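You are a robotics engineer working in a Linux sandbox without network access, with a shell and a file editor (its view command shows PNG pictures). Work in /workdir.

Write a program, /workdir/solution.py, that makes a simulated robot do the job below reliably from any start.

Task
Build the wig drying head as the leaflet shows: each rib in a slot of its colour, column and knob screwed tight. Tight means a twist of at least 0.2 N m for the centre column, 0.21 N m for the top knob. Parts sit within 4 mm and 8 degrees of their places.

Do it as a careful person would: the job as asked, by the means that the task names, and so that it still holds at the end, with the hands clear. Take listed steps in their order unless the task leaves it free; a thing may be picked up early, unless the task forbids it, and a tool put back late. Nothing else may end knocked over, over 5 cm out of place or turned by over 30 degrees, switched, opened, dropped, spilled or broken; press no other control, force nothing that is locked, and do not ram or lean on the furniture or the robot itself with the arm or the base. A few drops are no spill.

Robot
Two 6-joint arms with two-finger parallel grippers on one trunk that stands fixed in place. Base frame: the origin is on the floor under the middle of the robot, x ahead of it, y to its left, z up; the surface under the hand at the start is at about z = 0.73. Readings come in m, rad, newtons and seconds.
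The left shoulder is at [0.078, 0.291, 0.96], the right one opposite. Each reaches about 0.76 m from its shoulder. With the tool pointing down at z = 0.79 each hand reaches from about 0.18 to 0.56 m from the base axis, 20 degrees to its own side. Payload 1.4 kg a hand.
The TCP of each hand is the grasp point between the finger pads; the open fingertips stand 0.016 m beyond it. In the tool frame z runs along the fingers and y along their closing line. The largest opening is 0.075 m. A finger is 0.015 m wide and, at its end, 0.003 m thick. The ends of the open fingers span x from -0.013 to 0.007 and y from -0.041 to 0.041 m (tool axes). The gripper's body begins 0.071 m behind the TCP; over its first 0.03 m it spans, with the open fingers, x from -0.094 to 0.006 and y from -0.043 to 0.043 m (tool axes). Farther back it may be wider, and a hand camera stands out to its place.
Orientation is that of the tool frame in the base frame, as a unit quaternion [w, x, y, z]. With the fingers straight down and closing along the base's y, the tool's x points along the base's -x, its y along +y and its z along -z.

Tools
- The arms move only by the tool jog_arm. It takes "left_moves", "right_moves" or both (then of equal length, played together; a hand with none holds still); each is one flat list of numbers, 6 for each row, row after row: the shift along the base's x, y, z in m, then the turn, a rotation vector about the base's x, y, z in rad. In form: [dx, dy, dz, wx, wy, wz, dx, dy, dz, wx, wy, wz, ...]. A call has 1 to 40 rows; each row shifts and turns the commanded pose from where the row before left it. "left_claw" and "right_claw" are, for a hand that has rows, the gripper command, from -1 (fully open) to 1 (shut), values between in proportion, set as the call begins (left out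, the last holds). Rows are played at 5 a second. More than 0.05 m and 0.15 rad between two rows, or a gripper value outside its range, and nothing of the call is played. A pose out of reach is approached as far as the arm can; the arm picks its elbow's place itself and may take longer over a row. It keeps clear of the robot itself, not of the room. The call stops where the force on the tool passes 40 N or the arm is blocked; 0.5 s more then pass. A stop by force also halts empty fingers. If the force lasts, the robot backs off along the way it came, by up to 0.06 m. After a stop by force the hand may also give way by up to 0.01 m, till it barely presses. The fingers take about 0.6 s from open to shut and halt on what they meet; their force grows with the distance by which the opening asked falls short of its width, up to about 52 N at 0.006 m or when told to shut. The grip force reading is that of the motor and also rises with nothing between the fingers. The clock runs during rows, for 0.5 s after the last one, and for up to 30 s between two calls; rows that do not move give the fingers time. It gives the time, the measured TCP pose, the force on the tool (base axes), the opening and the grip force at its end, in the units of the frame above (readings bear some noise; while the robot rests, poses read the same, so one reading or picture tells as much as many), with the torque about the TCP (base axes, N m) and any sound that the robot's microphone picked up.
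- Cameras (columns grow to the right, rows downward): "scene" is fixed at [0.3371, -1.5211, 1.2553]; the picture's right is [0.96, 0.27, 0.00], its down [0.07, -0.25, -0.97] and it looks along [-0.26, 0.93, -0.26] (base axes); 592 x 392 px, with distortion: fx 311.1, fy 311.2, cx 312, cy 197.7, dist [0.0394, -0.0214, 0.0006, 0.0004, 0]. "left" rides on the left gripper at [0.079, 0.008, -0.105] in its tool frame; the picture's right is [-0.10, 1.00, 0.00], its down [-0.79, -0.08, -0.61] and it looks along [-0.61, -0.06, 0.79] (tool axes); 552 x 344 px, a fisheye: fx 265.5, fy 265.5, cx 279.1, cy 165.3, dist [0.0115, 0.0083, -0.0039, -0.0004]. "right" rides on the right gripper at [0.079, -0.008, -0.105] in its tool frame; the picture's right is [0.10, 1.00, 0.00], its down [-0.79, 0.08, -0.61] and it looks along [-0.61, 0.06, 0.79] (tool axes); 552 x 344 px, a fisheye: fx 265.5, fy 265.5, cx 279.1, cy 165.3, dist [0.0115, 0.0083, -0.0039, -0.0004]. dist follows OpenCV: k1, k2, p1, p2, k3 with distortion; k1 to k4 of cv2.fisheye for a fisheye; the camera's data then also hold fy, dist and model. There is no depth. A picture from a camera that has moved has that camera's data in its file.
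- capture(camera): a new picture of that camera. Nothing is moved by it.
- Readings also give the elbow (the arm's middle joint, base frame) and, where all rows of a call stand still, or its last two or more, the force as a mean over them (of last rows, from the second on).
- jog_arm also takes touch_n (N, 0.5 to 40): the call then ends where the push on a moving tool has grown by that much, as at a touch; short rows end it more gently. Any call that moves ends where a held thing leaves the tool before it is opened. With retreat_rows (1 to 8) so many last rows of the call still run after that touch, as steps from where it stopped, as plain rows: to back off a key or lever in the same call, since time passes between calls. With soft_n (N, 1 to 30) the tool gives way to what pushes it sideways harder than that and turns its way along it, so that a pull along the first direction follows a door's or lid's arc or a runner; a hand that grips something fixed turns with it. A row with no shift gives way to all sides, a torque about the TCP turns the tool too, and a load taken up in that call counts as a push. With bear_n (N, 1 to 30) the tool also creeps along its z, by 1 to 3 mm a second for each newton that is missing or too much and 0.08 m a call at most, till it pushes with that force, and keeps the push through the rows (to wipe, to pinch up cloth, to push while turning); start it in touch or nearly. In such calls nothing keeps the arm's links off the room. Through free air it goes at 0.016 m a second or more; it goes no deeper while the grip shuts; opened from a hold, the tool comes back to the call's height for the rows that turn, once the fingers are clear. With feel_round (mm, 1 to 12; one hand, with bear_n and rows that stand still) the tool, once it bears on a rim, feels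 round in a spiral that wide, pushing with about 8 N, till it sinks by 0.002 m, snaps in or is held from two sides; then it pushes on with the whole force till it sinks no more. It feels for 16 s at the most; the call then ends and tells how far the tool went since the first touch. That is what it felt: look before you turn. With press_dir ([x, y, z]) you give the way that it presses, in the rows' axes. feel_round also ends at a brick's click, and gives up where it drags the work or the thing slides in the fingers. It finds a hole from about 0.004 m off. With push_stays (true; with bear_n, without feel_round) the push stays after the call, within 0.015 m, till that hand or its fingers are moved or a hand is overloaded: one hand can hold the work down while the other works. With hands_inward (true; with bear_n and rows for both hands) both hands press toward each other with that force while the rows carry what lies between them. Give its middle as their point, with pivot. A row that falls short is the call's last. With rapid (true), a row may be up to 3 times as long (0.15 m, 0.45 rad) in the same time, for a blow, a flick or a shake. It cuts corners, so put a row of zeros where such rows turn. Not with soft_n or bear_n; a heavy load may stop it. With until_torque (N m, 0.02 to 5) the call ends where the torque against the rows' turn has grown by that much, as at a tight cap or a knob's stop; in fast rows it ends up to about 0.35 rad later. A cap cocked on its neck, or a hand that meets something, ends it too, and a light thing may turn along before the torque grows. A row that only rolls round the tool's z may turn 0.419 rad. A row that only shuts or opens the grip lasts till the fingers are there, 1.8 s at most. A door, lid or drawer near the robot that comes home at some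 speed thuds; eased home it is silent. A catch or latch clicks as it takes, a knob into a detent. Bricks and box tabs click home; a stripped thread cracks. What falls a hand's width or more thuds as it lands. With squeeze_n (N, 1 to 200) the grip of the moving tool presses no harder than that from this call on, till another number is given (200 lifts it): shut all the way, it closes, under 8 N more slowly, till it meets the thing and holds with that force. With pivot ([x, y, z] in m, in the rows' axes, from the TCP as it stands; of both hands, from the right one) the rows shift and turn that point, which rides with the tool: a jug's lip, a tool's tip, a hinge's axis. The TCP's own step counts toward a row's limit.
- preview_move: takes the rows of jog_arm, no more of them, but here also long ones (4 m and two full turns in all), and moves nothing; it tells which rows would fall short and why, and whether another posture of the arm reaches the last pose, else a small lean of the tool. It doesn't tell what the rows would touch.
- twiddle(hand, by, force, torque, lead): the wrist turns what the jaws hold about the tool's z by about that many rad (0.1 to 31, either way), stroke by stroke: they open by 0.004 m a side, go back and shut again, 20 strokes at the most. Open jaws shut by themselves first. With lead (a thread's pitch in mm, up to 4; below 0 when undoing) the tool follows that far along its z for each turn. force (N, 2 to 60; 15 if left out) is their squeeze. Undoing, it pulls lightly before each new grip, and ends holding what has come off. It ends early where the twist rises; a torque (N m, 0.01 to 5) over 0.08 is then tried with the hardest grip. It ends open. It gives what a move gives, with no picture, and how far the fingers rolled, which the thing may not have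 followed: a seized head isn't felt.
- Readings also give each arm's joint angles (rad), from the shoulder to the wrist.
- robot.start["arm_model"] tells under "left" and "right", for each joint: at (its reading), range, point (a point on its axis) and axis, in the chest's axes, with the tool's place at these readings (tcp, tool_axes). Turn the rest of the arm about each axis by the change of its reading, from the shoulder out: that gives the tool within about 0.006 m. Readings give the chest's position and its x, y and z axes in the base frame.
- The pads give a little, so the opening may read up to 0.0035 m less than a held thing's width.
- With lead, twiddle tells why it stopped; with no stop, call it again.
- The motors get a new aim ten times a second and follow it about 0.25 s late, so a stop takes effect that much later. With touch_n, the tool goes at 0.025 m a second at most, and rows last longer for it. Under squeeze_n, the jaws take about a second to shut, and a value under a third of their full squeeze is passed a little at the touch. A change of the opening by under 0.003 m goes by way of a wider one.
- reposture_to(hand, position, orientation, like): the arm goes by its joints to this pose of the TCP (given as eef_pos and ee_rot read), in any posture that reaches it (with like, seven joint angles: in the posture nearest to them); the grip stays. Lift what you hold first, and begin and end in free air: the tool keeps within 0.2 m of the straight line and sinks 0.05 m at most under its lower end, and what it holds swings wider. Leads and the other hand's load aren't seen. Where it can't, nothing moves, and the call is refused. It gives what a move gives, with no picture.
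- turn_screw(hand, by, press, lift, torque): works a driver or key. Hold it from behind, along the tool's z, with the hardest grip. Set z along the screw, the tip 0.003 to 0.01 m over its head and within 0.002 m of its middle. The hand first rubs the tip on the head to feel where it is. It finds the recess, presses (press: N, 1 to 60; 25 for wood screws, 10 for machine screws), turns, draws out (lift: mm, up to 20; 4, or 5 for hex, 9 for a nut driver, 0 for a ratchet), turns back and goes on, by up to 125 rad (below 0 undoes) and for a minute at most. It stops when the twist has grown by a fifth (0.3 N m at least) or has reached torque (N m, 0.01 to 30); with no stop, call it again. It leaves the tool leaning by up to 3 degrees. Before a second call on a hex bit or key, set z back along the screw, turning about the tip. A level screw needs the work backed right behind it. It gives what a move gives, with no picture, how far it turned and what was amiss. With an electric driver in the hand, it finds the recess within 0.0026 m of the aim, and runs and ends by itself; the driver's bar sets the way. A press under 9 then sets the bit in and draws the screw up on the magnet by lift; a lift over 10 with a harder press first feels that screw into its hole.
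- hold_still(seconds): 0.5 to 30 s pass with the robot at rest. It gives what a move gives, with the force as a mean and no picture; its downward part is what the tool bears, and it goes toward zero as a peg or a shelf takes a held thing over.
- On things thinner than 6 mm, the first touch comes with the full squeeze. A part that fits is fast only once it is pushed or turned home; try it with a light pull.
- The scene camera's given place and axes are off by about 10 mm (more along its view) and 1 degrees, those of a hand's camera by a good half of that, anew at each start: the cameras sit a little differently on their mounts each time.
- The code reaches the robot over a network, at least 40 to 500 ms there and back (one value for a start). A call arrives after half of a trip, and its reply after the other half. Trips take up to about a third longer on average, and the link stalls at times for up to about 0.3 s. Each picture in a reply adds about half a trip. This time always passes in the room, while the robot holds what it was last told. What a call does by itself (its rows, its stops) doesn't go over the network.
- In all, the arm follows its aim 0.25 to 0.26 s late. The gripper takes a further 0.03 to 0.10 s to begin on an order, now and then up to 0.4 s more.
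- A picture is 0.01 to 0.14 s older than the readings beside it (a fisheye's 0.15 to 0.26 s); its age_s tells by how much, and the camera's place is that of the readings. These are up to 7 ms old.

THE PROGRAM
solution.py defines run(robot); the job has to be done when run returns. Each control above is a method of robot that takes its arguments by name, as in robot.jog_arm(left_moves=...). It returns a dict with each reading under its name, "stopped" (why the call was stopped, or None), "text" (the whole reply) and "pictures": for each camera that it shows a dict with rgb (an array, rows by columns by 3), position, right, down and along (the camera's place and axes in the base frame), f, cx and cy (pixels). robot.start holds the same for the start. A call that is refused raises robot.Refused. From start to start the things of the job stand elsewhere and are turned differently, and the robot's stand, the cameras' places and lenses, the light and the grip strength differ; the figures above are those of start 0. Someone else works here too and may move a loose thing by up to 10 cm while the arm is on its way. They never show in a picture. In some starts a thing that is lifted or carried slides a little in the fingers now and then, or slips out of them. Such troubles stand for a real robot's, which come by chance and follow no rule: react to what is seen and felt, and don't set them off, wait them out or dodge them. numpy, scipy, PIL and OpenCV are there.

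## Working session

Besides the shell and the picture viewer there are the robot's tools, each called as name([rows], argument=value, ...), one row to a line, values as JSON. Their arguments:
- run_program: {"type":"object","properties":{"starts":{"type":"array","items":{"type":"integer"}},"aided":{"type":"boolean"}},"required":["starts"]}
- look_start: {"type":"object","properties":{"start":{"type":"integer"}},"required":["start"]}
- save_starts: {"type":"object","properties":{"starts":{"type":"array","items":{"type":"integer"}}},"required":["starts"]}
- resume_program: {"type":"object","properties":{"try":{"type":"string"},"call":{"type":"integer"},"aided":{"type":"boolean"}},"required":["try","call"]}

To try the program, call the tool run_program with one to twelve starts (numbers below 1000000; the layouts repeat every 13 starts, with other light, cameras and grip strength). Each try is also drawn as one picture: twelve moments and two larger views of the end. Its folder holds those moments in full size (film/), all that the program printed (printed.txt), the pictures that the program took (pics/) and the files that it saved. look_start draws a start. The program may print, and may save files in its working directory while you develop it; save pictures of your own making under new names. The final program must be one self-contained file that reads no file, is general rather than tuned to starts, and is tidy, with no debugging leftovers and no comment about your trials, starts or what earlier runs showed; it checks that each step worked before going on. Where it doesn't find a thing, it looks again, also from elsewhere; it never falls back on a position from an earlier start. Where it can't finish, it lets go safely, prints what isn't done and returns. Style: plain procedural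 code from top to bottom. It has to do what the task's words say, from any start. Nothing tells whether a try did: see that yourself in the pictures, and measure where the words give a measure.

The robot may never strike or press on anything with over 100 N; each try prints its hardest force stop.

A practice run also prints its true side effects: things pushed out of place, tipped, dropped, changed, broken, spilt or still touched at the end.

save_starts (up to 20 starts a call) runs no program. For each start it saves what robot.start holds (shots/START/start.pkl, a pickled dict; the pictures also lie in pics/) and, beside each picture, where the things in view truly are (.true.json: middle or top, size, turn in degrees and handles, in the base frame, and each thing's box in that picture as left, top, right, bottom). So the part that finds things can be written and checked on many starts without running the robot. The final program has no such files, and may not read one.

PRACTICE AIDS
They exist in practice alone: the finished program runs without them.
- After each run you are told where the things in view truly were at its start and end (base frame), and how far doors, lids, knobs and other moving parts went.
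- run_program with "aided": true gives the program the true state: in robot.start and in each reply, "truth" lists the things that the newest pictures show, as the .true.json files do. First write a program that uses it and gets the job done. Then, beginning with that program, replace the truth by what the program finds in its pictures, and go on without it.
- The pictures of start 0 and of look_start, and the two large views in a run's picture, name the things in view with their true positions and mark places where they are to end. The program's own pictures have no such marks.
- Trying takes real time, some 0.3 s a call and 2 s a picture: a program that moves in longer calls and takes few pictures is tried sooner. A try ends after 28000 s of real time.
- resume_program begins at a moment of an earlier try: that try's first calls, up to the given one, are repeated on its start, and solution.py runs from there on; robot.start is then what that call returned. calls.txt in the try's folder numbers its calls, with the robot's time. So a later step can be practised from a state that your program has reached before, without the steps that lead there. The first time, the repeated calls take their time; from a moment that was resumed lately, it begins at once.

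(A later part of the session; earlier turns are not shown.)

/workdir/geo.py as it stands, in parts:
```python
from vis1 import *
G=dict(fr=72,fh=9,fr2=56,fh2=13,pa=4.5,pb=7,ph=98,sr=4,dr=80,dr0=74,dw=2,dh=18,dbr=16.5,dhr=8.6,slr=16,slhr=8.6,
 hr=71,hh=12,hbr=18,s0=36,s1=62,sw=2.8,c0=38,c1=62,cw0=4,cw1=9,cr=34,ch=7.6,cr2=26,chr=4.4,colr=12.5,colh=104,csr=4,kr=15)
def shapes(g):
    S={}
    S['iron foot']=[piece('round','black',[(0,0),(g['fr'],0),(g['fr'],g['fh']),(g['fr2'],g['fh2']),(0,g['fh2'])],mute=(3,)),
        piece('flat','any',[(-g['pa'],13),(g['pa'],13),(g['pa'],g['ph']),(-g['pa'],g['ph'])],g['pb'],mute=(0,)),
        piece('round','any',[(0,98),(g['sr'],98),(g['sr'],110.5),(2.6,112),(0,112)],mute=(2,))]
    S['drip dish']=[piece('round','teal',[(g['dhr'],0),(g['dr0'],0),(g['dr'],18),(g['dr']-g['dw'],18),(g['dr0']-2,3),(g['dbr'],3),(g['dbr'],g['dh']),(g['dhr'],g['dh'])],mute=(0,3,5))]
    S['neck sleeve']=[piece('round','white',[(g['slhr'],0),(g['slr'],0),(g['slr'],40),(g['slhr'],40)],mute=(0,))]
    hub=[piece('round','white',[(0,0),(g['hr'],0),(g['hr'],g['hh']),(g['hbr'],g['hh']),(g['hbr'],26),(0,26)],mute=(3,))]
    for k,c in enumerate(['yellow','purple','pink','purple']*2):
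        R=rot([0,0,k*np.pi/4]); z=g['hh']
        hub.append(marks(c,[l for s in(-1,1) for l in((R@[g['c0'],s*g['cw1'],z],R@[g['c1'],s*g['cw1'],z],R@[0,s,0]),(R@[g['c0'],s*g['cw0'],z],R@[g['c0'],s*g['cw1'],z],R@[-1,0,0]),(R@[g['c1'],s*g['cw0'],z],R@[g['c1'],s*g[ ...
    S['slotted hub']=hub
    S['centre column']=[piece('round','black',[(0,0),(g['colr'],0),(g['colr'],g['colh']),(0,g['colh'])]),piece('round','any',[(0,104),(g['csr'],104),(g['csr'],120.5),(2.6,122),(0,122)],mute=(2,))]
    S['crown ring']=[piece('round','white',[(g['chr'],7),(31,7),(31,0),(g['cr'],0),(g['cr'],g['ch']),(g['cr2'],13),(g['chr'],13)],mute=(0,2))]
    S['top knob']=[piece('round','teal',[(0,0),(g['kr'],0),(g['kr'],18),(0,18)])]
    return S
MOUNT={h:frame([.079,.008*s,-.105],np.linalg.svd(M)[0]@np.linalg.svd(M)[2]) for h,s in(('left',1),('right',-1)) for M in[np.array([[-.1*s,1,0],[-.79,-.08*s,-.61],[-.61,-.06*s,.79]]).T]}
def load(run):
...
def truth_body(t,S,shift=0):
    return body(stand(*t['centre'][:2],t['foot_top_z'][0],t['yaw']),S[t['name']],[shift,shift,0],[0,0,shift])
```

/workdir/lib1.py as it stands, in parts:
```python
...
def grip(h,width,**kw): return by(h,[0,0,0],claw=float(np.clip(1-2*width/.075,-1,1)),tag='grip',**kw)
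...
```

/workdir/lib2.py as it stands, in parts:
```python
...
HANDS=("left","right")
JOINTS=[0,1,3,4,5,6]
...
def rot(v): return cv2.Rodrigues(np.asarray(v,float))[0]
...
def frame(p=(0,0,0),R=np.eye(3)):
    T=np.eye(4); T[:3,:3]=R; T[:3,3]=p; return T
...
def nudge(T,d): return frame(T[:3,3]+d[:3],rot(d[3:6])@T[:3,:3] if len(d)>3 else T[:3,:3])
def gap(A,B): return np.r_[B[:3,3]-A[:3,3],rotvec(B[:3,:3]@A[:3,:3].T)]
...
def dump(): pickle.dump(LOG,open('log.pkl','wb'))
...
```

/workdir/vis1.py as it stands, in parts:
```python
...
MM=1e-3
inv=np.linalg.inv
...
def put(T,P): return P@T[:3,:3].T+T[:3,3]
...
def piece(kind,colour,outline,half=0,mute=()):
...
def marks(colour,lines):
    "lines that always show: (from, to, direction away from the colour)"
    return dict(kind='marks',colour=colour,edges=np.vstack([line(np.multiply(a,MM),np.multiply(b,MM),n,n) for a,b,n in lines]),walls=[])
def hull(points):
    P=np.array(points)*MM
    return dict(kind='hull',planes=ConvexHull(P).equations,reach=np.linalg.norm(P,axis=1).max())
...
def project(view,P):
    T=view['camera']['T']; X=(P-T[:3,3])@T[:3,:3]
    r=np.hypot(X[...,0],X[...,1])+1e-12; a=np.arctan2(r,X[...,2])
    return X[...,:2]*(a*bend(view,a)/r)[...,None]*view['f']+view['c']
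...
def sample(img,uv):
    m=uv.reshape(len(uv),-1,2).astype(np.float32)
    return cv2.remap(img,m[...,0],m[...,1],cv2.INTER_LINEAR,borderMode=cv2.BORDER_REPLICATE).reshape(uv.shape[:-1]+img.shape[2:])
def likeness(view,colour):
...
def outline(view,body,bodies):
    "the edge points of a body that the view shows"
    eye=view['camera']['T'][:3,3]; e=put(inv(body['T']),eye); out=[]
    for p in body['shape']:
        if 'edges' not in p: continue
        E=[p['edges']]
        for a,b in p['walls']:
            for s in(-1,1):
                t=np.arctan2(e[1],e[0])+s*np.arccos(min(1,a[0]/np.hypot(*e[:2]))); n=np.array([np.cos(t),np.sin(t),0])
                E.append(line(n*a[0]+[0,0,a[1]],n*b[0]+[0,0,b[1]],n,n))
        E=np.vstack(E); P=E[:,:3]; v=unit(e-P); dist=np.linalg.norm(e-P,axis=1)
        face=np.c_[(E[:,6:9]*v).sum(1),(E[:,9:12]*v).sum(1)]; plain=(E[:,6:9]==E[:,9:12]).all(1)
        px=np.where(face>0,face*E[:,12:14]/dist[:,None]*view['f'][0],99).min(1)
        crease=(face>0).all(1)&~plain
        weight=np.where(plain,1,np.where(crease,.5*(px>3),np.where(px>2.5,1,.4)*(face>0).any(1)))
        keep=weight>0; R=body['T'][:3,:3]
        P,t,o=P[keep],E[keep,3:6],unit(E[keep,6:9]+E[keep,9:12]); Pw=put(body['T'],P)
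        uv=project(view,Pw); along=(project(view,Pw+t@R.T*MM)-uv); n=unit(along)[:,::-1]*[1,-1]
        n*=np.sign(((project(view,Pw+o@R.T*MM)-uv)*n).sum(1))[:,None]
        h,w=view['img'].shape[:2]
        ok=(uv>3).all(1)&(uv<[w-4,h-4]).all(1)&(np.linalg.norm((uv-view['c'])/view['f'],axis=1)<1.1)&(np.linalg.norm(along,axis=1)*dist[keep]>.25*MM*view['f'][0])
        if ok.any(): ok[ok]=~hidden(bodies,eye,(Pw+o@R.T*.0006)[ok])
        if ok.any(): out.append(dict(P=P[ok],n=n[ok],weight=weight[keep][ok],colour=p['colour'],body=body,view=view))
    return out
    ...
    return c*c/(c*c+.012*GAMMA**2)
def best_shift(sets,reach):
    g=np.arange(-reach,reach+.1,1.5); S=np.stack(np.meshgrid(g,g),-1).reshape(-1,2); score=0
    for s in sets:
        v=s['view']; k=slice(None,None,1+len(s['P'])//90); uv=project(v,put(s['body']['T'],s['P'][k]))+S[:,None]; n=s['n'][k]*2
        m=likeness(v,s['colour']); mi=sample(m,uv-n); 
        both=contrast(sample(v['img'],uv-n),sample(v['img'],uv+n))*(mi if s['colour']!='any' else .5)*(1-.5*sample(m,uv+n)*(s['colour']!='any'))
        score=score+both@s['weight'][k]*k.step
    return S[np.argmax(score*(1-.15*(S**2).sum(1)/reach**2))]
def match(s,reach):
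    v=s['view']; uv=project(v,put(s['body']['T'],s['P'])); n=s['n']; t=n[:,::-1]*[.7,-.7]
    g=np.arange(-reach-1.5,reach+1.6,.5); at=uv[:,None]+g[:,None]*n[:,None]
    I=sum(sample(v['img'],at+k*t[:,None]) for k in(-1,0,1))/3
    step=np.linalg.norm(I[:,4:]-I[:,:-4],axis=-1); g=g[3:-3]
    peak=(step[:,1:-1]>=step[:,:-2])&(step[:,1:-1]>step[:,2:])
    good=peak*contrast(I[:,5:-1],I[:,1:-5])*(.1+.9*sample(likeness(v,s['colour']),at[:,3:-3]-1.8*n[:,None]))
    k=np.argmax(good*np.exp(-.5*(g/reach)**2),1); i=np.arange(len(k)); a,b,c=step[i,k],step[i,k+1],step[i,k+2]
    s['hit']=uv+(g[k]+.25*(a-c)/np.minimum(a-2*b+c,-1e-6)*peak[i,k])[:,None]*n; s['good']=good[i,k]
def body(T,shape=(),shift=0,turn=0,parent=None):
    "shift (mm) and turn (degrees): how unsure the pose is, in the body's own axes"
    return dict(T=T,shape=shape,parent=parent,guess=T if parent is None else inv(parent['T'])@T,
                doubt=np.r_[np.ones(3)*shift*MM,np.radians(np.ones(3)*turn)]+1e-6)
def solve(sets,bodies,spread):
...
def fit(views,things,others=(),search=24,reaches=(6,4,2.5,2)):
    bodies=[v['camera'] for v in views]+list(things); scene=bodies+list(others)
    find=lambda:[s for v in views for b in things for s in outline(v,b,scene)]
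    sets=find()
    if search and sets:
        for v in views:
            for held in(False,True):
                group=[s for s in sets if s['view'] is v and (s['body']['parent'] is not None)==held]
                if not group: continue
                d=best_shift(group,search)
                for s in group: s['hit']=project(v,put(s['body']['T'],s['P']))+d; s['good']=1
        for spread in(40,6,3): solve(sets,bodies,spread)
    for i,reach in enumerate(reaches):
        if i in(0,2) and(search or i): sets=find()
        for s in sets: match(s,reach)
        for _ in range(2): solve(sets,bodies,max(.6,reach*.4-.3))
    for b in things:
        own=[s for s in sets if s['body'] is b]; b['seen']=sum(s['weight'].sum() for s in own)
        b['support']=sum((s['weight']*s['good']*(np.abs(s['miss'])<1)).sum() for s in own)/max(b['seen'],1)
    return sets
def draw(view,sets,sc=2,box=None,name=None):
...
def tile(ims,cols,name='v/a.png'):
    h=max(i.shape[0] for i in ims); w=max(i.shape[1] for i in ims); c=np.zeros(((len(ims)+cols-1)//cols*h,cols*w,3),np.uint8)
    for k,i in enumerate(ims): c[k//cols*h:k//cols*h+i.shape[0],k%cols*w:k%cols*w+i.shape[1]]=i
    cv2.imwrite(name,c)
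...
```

View /workdir/v/a.png

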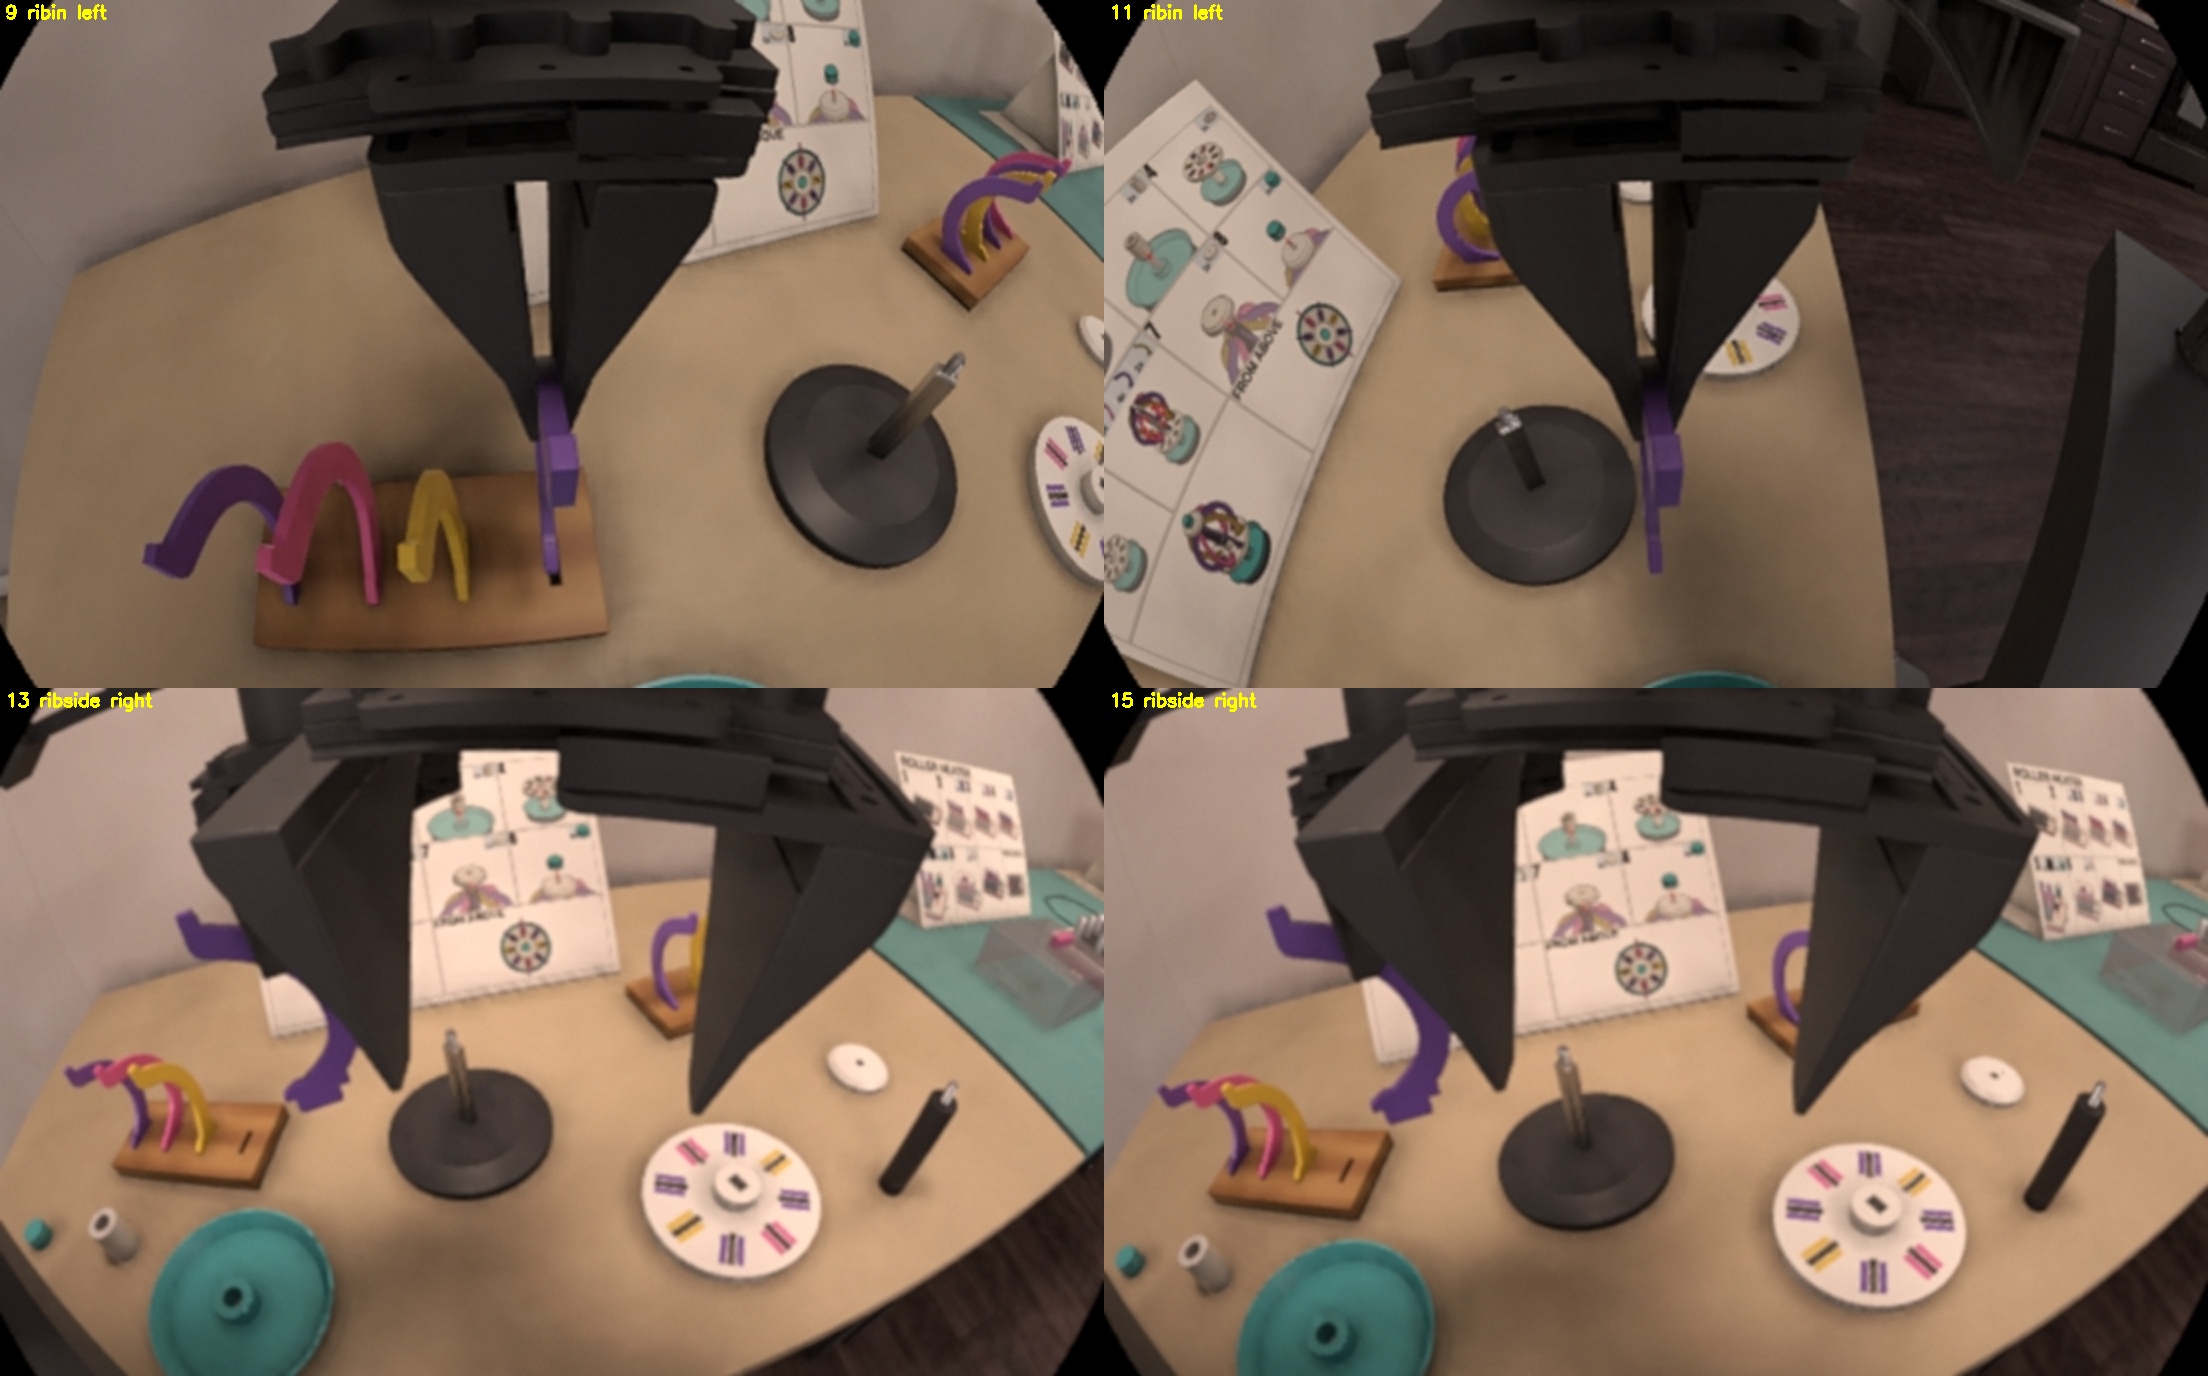

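```bash
cd /workdir && python - <<'E'
s=open('vis1.py').read()
a=s.index('def best_shift'); b=s.index('def match')
s=s[:a]+'''def best_shift(sets,reach):
    "the shift in the picture at which a body's colours fill its outline best"
    g=np.arange(-reach,reach+.1,1.5); S=np.stack(np.meshgrid(g,g),-1).reshape(-1,2); score=np.zeros(len(S)); total=0
    for s in sets:
        rim=np.flatnonzero(s['rim']); k=rim[::1+len(rim)//70]; v=s['view']
        if not len(k) or s['colour']=='any': continue
        uv=project(v,put(s['body']['T'],s['P'][k]))+S[:,None]; n=s['n'][k]*2.5
        m=cv2.GaussianBlur(likeness(v,s['colour']),(0,0),1.3)
        score+=(sample(m,uv-n)-sample(m,uv+n)).mean(1)*len(rim); total+=len(rim)
    score*=1-.2*(S**2).sum(1)/reach**2
    return S[np.argmax(score)],score.max()/max(total,1)
'''+s[b:]
s=s.replace("weight=weight[keep][ok],colour","weight=weight[keep][ok],rim=~crease[keep][ok],colour")
a=s.index('    if search and sets:'); b=s.index('    for i,reach in enumerate(reaches)')
s=s[:a]+'''    if search and sets:
        for v in views:
            for b in things:
                group=[s for s in sets if s['view'] is v and s['body'] is b]
                d,score=best_shift(group,search)
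                for s in group: s['hit']=project(v,put(b['T'],s['P']))+d; s['good']=max(score,0)**2
        for spread in(40,12,6,3): solve(sets,bodies,spread)
'''+s[b:]
s+='''
def fingers(width):
    "the gripper in its tool frame: edges to fit and solids that hide things"
    h=width*500; lines=[]; solids=[hull([(x,y,z) for x in(-94,10) for y in(-46,46) for z in(-105,-72)])]
    for s,chain in((1,[(6.9,24.2,-46.1),(8.7,6.2,-9.2),(9.6,1.6,13.3)]),(-1,[(9.8,19.3,-45),(8.9,6.6,-12.4),(8.7,1.9,15.2)])):
        at=lambda P:np.array(P,float)*[1,s,1]+[0,s*h,0]
        o=at(chain); i=at([(-3.6,0,16),(-19,0,-2.7),(-38,0,-33)])
        lines+=[(o[0],o[1],[0,s,0]),(o[1],o[2],[0,s,0]),(o[2],at((7,0,16)),[0,0,1])]
        if width>.04: lines+=[(i[0],i[1],[0,-s,0]),(i[1],i[2],[0,-s,0])]
        solids+=[hull(at([(9,0,16),(9,2,16),(-4,0,16),(-4,2,16),(9,0,-12),(9,7.5,-12),(-25,0,-12),(-20,7.5,-12)])),
                 hull(at([(9,0,-12),(9,7.5,-12),(-25,0,-12),(-20,7.5,-12),(9,0,-72),(9,27,-45),(9,28,-72),(-62,0,-72),(-45,20,-45),(-62,20,-72)])),
                 hull(at([(x,y,z) for x in(-62,9) for y in(-25 if s<0 else 0,27) for z in(-85,-66)]))]
    return [marks('black',lines)],solids
'''
open('vis2.py','w').write(s)
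g=open('geo.py').read().replace('from vis1','from vis2')
g=g.replace("    return S\n","    S['rib holder']=[piece('flat','wood',[(-90,0),(90,0),(90,18),(-90,18)],45)]\n    return S\n")
g+='''
def mount_of(vs):
    h=vs[0]['hand']; e=[]
    for v in vs:
        w=v['state'][h+'_opening']
        if w>.07:
            keep=v['camera']; v['camera']=body(MOUNT[h],(),5,.6); fit([v],[body(np.eye(4),fingers(w)[0])],search=21,reaches=(6,4,3,2)); e.append(gap(MOUNT[h],v['camera']['T'])); v['camera']=keep
    return nudge(MOUNT[h],np.median(e,0)),np.array(e)
def read_pose(st,h):
    w,x,y,z=st[h+'_ee_rot']; return frame(st[h+'_eef_pos'],Rotation.from_quat([x,y,z,w]).as_matrix())
'''
open('geo.py','w').write(g)
E
cat > t4.py <<'E'
from geo import *
np.set_printoptions(precision=1,suppress=True,linewidth=200)
S=shapes(G); ims=[]; out=[]
for run in('009_start1','009_start2','009_start3'):
    L,V=load(run)
    for h in HANDS:
        vs=[v for v in V.values() if v['hand']==h]
        M,e=mount_of([v for v in vs if v['tag']=='cal']); print(run,h,'mount',gap(MOUNT[h],M)[:3]*1e3,np.degrees(gap(MOUNT[h],M)[3:]),'sd',e.std(0)[:3]*1e3, 'told mount',gap(MOUNT[h],inv(read_pose(vs[0]['state'],h))@vs[0]['told'])*1e3)
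        for v in vs:
            R=read_pose(v['state'],h); v['camera']=body(R@M,(),8,2.5)
            v['camera']['shape']=(); grip=body(R,fingers(v['state'][h+'_opening'])[1],parent=None)
            B=[truth_body(t,S) for t in v['truth'] if t['name'] in S]
            t0=time.time()
            # gripper rides with the camera
            sets=fit([v],B,[grip],reaches=(6,4)); v['camera']['guess']=R@M
            grip['T']=v['camera']['T']@inv(M); sets=fit([v],B,[grip],search=0,reaches=(3,2,2))
            T=v['camera']['T']@inv(M); e=gap(R,T)
            print(v['i'],v['tag'],e[:3]*1e3,np.round(np.degrees(e[3:]),2),'sd',v['camera']['sd'][:3]*1e3,['%.2f'%b['support'] for b in B if b['seen']>20],'%.2fs'%(time.time()-t0))
            out.append((run,h,v['tag'],np.array(v['state'][h+'_joint angles'])[JOINTS],R,v['camera']['T'],M,v['camera']['sd'],v['state']['cmd'][h]))
            if v['i'] in(2,3,12,17): ims.append(draw(v,sets,1))
tile(ims,3); pickle.dump(out,open('t4.pkl','wb'))
E
python t4.py
```

```text
009_start1 left mount [-3.5 -2.7  0.5] [ 0.  -0.3  0.1] sd [1.5 0.7 3.1] told mount [ 0.5 -0.4 -0.2  0.6  2.9  0. ]
2 cal [ 5.4  4.8 -6.4] [1.8 2.  2.4] sd [0.6 0.5 0.6] ['0.69', '0.39', '0.63', '0.46'] 0.98s
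5 cal [ 5.8  4.8 -7.4] [0.8 2.5 2.3] sd [0.9 0.4 0.9] ['0.77', '0.34', '0.73'] 0.74s
8 cal [ 1.7 -0.4 -5.8] [1.6 2.1 2.4] sd [0.6 0.5 0.6] ['0.80', '0.35', '0.36', '0.70'] 0.84s
11 cal [-1.7 -3.2 -4.3] [1.2 2.7 2.1] sd [0.5 0.5 0.6] ['0.75', '0.46', '0.29', '0.37'] 0.97s
14 cal [ 6.9  9.1 -6.2] [1.3 1.8 2.5] sd [0.6 0.5 0.5] ['0.70', '0.47', '0.37', '0.73', '0.48'] 1.05s
17 cal [ 7.2  4.5 -5.1] [2.  1.5 2.4] sd [1.4 1.  0.9] ['0.84', '0.61', '0.24'] 0.86s
20 cal [-0.1  1.1 -5.8] [1.6 1.6 2.3] sd [0.9 0.6 0.7] ['0.70', '0.47', '0.32', '0.39'] 0.92s
009_start1 right mount [-0.2  1.8 -3.1] [ 0.2 -0.  -0.2] sd [0.1 0.1 0.1] told mount [ 0.   0.4 -0.4 -2.  -1.8  2.7]
3 cal [-1.   1.7  2.8] [ 2.2 -1.2  2.1] sd [0.4 0.5 0.4] ['0.73', '0.22', '0.56', '0.30', '0.79', '0.66'] 1.21s
6 cal [-3.3  1.1  6. ] [ 0.9 -1.5  2.8] sd [0.5 0.5 0.7] ['0.69', '0.07', '0.51', '0.34', '0.75', '0.48'] 3.67s
9 cal [-0.9  3.8  3.9] [ 1.6 -1.7  2.2] sd [0.7 0.5 0.8] ['0.72', '0.25', '0.27', '0.56', '0.31'] 1.41s
12 cal [-1.2  0.5  2.7] [ 2.4 -1.   2. ] sd [0.7 0.7 0.6] ['0.67', '0.57', '0.24', '0.77'] 1.13s
15 cal [-0.5  4.6  4. ] [ 1.8 -1.9  1.9] sd [0.8 0.5 0.8] ['0.73', '0.49', '0.57', '0.68'] 1.18s
18 cal [-1.9 -0.3  7.2] [ 0.7 -1.7  3. ] sd [0.5 0.4 0.6] ['0.53', '0.31', '0.64', '0.63'] 0.91s
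21 cal [-0.1  2.1  0.8] [ 2.5 -0.9  1.6] sd [0.4 0.4 0.4] ['0.68', '0.26', '0.21', '0.61', '0.31', '0.79', '0.49'] 1.74s
23 rep_none [-0.4  3.7  0.4] [ 2.4 -1.1  1.8] sd [0.4 0.4 0.4] ['0.68', '0.23', '0.61', '0.32', '0.79', '0.46'] 1.72s
25 rep_none [-0.1  1.7  0.5] [ 2.4 -0.8  1.6] sd [0.5 0.4 0.4] ['0.66', '0.27', '0.19', '0.61', '0.32', '0.78', '0.47'] 1.71s
27 rep_fast [-0.6  3.7  0.3] [ 2.5 -0.9  1.9] sd [0.4 0.4 0.4] ['0.65', '0.26', '0.24', '0.61', '0.33', '0.80', '0.47'] 1.80s
29 rep_fast [-0.2  2.3  0.3] [ 2.3 -0.9  1.6] sd [0.5 0.4 0.4] ['0.63', '0.26', '0.22', '0.61', '0.33', '0.78', '0.46'] 1.78s
31 rep_slow [-0.3  2.8  0.6] [ 2.4 -1.   1.6] sd [0.5 0.4 0.4] ['0.63', '0.26', '0.16', '0.62', '0.33', '0.79', '0.46'] 1.99s
33 rep_slow [0.  2.2 0.1] [ 2.5 -0.9  1.6] sd [0.4 0.4 0.4] ['0.66', '0.27', '0.24', '0.61', '0.33', '0.80', '0.45'] 1.74s
35 rep_uni [0.1 2.1 0.6] [ 2.5 -1.   1.7] sd [0.4 0.4 0.4] ['0.66', '0.25', '0.22', '0.61', '0.33', '0.80', '0.48'] 1.80s
37 rep_uni [0.1 2.1 0.9] [ 2.6 -1.1  1.6] sd [0.5 0.4 0.4] ['0.65', '0.24', '0.23', '0.61', '0.32', '0.79', '0.47'] 1.78s
009_start2 left mount [-2.  -1.6  4.3] [ 0.4 -0.1 -0.1] sd [0.3 0.2 0.4] told mount [ 0.1 -0.6 -0.6 -0.5  1.1 -2.3]
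2 cal [0.4 4.3 0.1] [0.9 2.3 0.2] sd [0.6 0.4 0.6] ['0.70', '0.45', '0.38', '0.39'] 1.46s
5 cal [ 0.5  6.4 -3.7] [0.9 2.4 0. ] sd [0.7 0.4 0.6] ['0.77', '0.36', '0.36', '0.77'] 1.13s
8 cal [0.1 3.9 0.2] [0.9 2.5 0.2] sd [0.5 0.5 0.7] ['0.75', '0.38', '0.38', '0.71', '0.60'] 1.41s
11 cal [-0.6  3.3 -0.4] [0.6 2.6 0.1] sd [0.5 0.5 0.6] ['0.79', '0.42', '0.31', '0.24', '0.42'] 1.10s
14 cal [ 1.8  7.5 -1.1] [0.7 2.1 0.4] sd [0.5 0.5 0.5] ['0.73', '0.51', '0.40', '0.79', '0.46'] 1.23s
17 cal [4.8 6.  2.3] [0.8 2.4 0.5] sd [1.  0.7 0.6] ['0.86', '0.69', '0.17', '0.67'] 1.20s
20 cal [ 0.6  3.4 -0.4] [0.9 2.3 0. ] sd [0.8 0.6 0.7] ['0.69', '0.46', '0.32', '0.40'] 1.16s
009_start2 right mount [4.7 1.9 6.1] [-0.   0.1 -0.1] sd [0.2 0.1 0.3] told mount [ 0.   0.6  0.  -2.1 -1.5  1.1]
3 cal [2.6 0.3 1.1] [-1.4  0.1  3.5] sd [0.4 0.6 0.5] ['0.73', '0.06', '0.56', '0.31', '0.81', '0.63'] 1.64s
6 cal [ 1.9 -1.6 -0. ] [-2.5 -0.5  2.5] sd [0.5 0.5 0.7] ['0.76', '0.21', '0.44', '0.30', '0.71', '0.55'] 1.54s
9 cal [3.  2.5 1.4] [-1.8 -0.5  3.3] sd [0.4 0.4 0.5] ['0.71', '0.33', '0.17', '0.51', '0.27', '0.59', '0.63'] 1.51s
12 cal [ 2.1 -3.1  1.2] [-1.1  0.2  3.3] sd [0.8 0.7 0.6] ['0.68', '0.54', '0.78'] 0.93s
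15 cal [1.6 4.5 1.2] [-1.6 -0.9  3.5] sd [0.8 0.5 0.9] ['0.73', '0.48', '0.53', '0.65'] 1.29s
18 cal [-0.6  2.3  0.4] [-1.   0.6  0.6] sd [3.3 6.5 5. ] ['0.30'] 0.33s
21 cal [4.1 0.5 0.9] [-0.9  0.2  3.4] sd [0.5 0.4 0.5] ['0.78', '0.21', '0.62', '0.31', '0.80', '0.65', '0.51'] 1.74s
23 rep_none [ 3.3  1.1 -1. ] [-1.   0.4  3.4] sd [0.5 0.4 0.4] ['0.81', '0.17', '0.63', '0.30', '0.79', '0.64', '0.50'] 1.77s
25 rep_none [ 3.8 -0.9  2.7] [-1.   0.5  3.2] sd [0.6 0.4 0.5] ['0.74', '0.18', '0.60', '0.32', '0.80', '0.66', '0.51'] 1.88s
27 rep_fast [3.6 0.5 0.8] [-1.   0.4  3.3] sd [0.5 0.4 0.5] ['0.78', '0.18', '0.63', '0.30', '0.79', '0.63', '0.51'] 1.79s
29 rep_fast [3.5 0.4 0.8] [-1.   0.4  3.4] sd [0.5 0.4 0.5] ['0.78', '0.17', '0.62', '0.33', '0.81', '0.64', '0.52'] 1.63s
31 rep_slow [2.9 0.8 0.7] [-1.1  0.5  3.5] sd [0.5 0.4 0.5] ['0.78', '0.21', '0.61', '0.32', '0.80', '0.65', '0.52'] 1.61s
33 rep_slow [3.9 0.6 0.5] [-1.   0.3  3.4] sd [0.5 0.4 0.5] ['0.79', '0.19', '0.62', '0.31', '0.79', '0.65', '0.50'] 1.67s
35 rep_uni [ 3.8 -0.6  1.8] [-0.9  0.3  3.2] sd [0.5 0.4 0.5] ['0.77', '0.19', '0.61', '0.32', '0.79', '0.66', '0.52'] 1.67s
37 rep_uni [ 4.1 -0.9  1.3] [-1.   0.5  3.2] sd [0.5 0.4 0.5] ['0.78', '0.18', '0.61', '0.31', '0.80', '0.67', '0.52'] 1.73s
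009_start3 left mount [-0.7  2.5  5.1] [-0.2  0.   0. ] sd [0.1 0.1 0.2] told mount [ 0.2 -0.6 -0.9  1.1 -1.7 -3.1]
2 cal [ 4.1 -0.3  2.4] [ 2.4 -1.5 -3.3] sd [0.7 0.5 0.7] ['0.71', '0.34', '0.74', '0.41'] 1.45s
5 cal [0.7 1.8 2. ] [ 3.1 -2.1 -2. ] sd [0.9 0.4 0.8] ['0.77', '0.29', '0.34', '0.78'] 1.28s
8 cal [ 3.1 -3.4  2.6] [ 2.1 -1.6 -3.3] sd [0.6 0.4 0.6] ['0.77', '0.31', '0.35', '0.60'] 1.37s
11 cal [ 1.9 -4.1  0.8] [ 1.9 -2.  -2.9] sd [0.6 0.6 0.7] ['0.70', '0.28', '0.27', '0.26'] 1.27s
14 cal [1.8 1.4 2.4] [ 2.9 -1.6 -3. ] sd [0.6 0.5 0.6] ['0.74', '0.37', '0.34', '0.69', '0.46'] 1.57s
17 cal [ 5.6 -0.5  0.8] [ 1.3 -1.8 -3.6] sd [1.1 0.8 0.8] ['0.82', '0.36', '0.17', '0.00', '0.01', '0.57'] 1.29s
20 cal [ 6.1  3.1 -1.4] [-1.1 -0.9 -2.9] sd [1.1 0.8 0.8] ['0.36', '0.52', '0.07', '0.10'] 1.27s
009_start3 right mount [ 9.  -0.1 -5.5] [-0.  -0.4 -0.1] sd [0.1 0.1 0.1] told mount [-0.5  0.5 -0.2 -2.1 -3.1  0.9]
3 cal [ 1.1 -2.7  0.8] [ 0.5  1.9 -3.4] sd [0.4 0.6 0.4] ['0.78', '0.06', '0.62', '0.38', '0.81', '0.70'] 1.64s
6 cal [-1.1 -2.2 -2. ] [ 1.3  2.4 -2.5] sd [0.5 0.5 0.7] ['0.70', '0.04', '0.55', '0.36', '0.80', '0.49'] 1.62s
9 cal [-1.8 -1.8  0.9] [-0.1  2.6 -3.3] sd [0.5 0.4 0.5] ['0.86', '0.24', '0.37', '0.58', '0.38'] 1.54s
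12 cal [ 2.6 -4.6  0.1] [ 0.4  1.1 -3.5] sd [0.6 0.7 0.5] ['0.67', '0.63', '0.37', '0.81'] 1.17s
15 cal [-1.9 -3.4  0.9] [-0.7  2.7 -3.3] sd [0.7 0.5 0.8] ['0.79', '0.29', '0.61', '0.68'] 1.25s
18 cal [-1.4  1.8 -0.8] [ 2.2  1.7 -2.7] sd [0.8 0.4 0.6] ['0.81', '0.57', '0.39', '0.79'] 0.91s
21 cal [ 1.5 -2.5  1.3] [-0.1  1.4 -3.8] sd [0.5 0.4 0.4] ['0.73', '0.21', '0.32', '0.68', '0.37', '0.80', '0.39'] 1.79s
23 rep_none [ 1.1 -1.3  0.1] [-0.4  1.4 -3.6] sd [0.4 0.4 0.4] ['0.71', '0.18', '0.35', '0.68', '0.35', '0.78', '0.39'] 1.72s
25 rep_none [ 0.9 -3.6  1.3] [-0.2  1.7 -3.8] sd [0.5 0.5 0.4] ['0.73', '0.19', '0.28', '0.67', '0.34', '0.80', '0.38'] 1.70s
27 rep_fast [ 1.1 -2.   0.7] [-0.3  1.5 -3.7] sd [0.4 0.4 0.4] ['0.70', '0.16', '0.32', '0.67', '0.36', '0.80', '0.41'] 1.65s
29 rep_fast [ 1.2 -2.7  0.9] [-0.2  1.5 -3.7] sd [0.4 0.4 0.4] ['0.71', '0.17', '0.35', '0.68', '0.36', '0.81', '0.38'] 1.71s
31 rep_slow [ 1.1 -1.9  0.9] [-0.2  1.6 -3.7] sd [0.4 0.4 0.4] ['0.72', '0.19', '0.27', '0.67', '0.37', '0.81', '0.40'] 1.63s
33 rep_slow [ 0.8 -1.8  1.1] [-0.2  1.6 -3.6] sd [0.4 0.4 0.4] ['0.72', '0.20', '0.30', '0.68', '0.34', '0.80', '0.40'] 1.38s
35 rep_uni [ 1.4 -3.1  1. ] [-0.2  1.7 -3.8] sd [0.5 0.4 0.4] ['0.72', '0.17', '0.30', '0.67', '0.35', '0.81', '0.37'] 1.64s
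37 rep_uni [ 1.8 -3.3  1.1] [-0.2  1.5 -3.7] sd [0.5 0.4 0.4] ['0.73', '0.16', '0.27', '0.67', '0.34', '0.81', '0.40'] 1.67s
```

View /workdir/v/a.png

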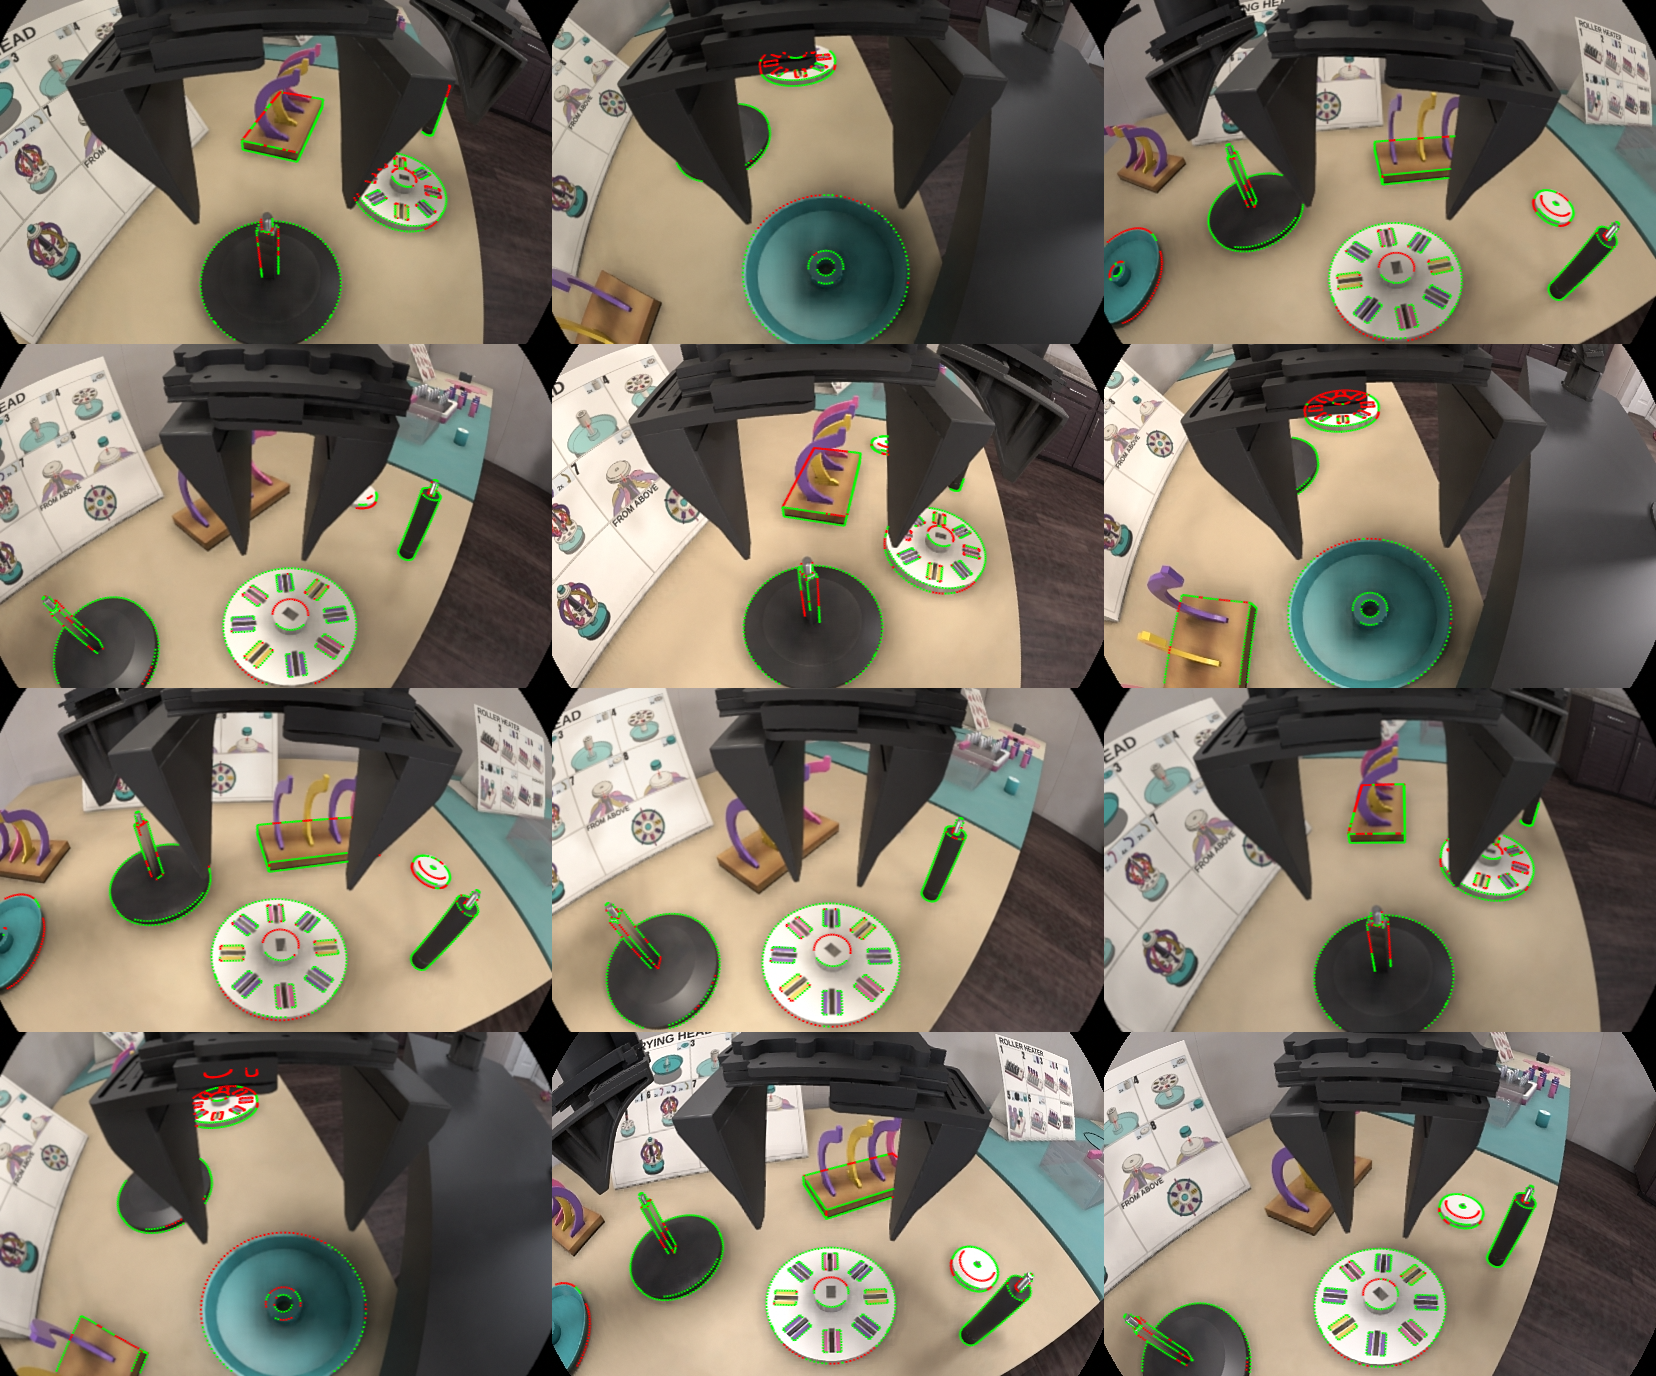

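```bash
cd /workdir && sed -i 's/(-25 if s<0 else 0,27)/(-25 if s>0 else 0,27)/' vis2.py && cat > t5.py <<'E'
import sys, vis2
vis2.GAMMA=float(sys.argv[1])
from geo import *
import scipy.sparse as sp
from scipy.sparse.linalg import spsolve
np.set_printoptions(precision=2,suppress=True,linewidth=200)
G.update(dr=78.5,hr=70)
S=shapes(G); rowsJ=[]; idx={}
def col(k): return idx.setdefault(k,len(idx))
data=[]
for run in('009_start1','009_start2','009_start3'):
    L,V=load(run)
    for h in HANDS:
        vs=[v for v in V.values() if v['hand']==h and v['tag']=='cal']
        M,e=mount_of(vs)
        for v in vs:
            R=read_pose(v['state'],h); v['camera']=body(R@M,(),8,2.5)
            grip=body(R,fingers(v['state'][h+'_opening'])[1])
            B=[dict(truth_body(t,S),name=t['name'],key=tuple(t['centre'])) for t in v['truth'] if t['name'] in S]
            sets=fit([v],B,[grip],reaches=(6,4))
            grip['T']=v['camera']['T']@inv(M); sets=fit([v],B,[grip],search=0,reaches=(3,3,3))
            for s in sets:
                b=s['body']; P=put(b['T'],s['P']); uv=project(v,P)
                Gr=((project(v,P[:,None]+np.eye(3)*1e-5)-uv[:,None])*s['n'][:,None]).sum(2)/1e-5*MM
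                for p,pw,g,m,w,rim in zip(s['P']/MM,P,Gr,s['miss'],s['good']*s['weight'],s['rim']):
                    c=np.cross(pw-v['camera']['T'][:3,3],g)
                    e=[(col(('cam',run,v['i'],k)),x) for k,x in enumerate(np.r_[-g,-c])]
                    e+=[(col(('obj',run,b['key'],k)),x) for k,x in enumerate([g[0],g[1],np.cross(pw-b['T'][:3,3],g)[2]])]
                    gl=g@b['T'][:3,:3]; r=np.hypot(*p[:2]); rad=(gl[0]*p[0]+gl[1]*p[1])/r
                    if b['name']=='rib holder': e+=[(col(('geo','holder','x')),gl[0]*p[0]/90),(col(('geo','holder','y')),gl[1]*p[1]/45),(col(('geo','holder','z%d'%(p[2]>9))),gl[2])]
                    elif s['colour'] in('pink','purple','yellow'):
                        a=np.round(np.arctan2(p[1],p[0])/(np.pi/4))*np.pi/4; Rz=rot([0,0,a]); q=p@Rz; gq=gl@Rz
                        if abs(abs(q[1])-G['cw1'])<.01: e+=[(col(('geo','mark','side')),gq[1]*np.sign(q[1]))]
                        else: e+=[(col(('geo','mark','end%.0f'%q[0])),gq[0])]
                    elif b['name']=='iron foot' and 13<p[2]<98.01 and r>4.1: e+=[(col(('geo','post','x')),gl[0]*p[0]/G['pa']),(col(('geo','post','y')),gl[1]*p[1]/G['pb'])]+([(col(('geo','post','z')),gl[2])] if p[2]>97.9 else [])
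                    else:
                        zs={'iron foot':[0,G['fh'],110.5,98],'drip dish':[0,18],'neck sleeve':[0,40],'slotted hub':[0,12,26],'centre column':[0,104,120.5],'crown ring':[0,G['ch'],13],'top knob':[0,18]}[b['name']]
                        z=[z for z in zs if abs(z-p[2])<.01]
                        if z: e+=[(col(('geo',b['name'],'r%.1f z%.1f dr'%(r,z[0]))),rad),(col(('geo',b['name'],'r%.1f z%.1f dz'%(r,z[0]))),gl[2])]
                        else: e+=[(col(('geo',b['name'],'wall r%.1f'%r)),rad)]
                    if rim: e+=[(col(('bias',s['colour'])),1)]
                    data.append((e,m,w))
A=sp.lil_matrix((len(data),len(idx)))
for i,(e,m,w) in enumerate(data):
    for j,x in e: A[i,j]+=x
A=A.tocsr(); m=np.array([d[1] for d in data]); w0=np.array([d[2] for d in data]); x=np.zeros(len(idx))
prior=np.array([{'cam':20,'obj':.4 if k[-1] in(0,1) else 6,'geo':1.5,'bias':.3}[k[0]] for k in idx])
for sg in(2,1.5,1,.7,.5,.5):
    r=m+A@x; w=w0/(1+(r/sg)**2)**2/.5**2/5; H=(A.T@sp.diags(w)@A).toarray()+np.diag(1/prior**2); x=-np.linalg.solve(H,A.T@(w*m))
sd=np.sqrt(np.diag(inv(H))); r=m+A@x
print('median miss',np.median(np.abs(r[w0>.3])))
for k,j in sorted((k,j) for k,j in idx.items() if k[0] in('geo','bias')):
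    if sd[j]<1: print(k[1:],'%.2f +-%.2f'%(x[j],sd[j]))
E
python t5.py 1 > /tmp/g1.txt & python t5.py 2.2 > /tmp/g2.txt; wait; paste /tmp/g1.txt /tmp/g2.txt | column -t -s$'\t'
```

```text
bash: column: command not found
```

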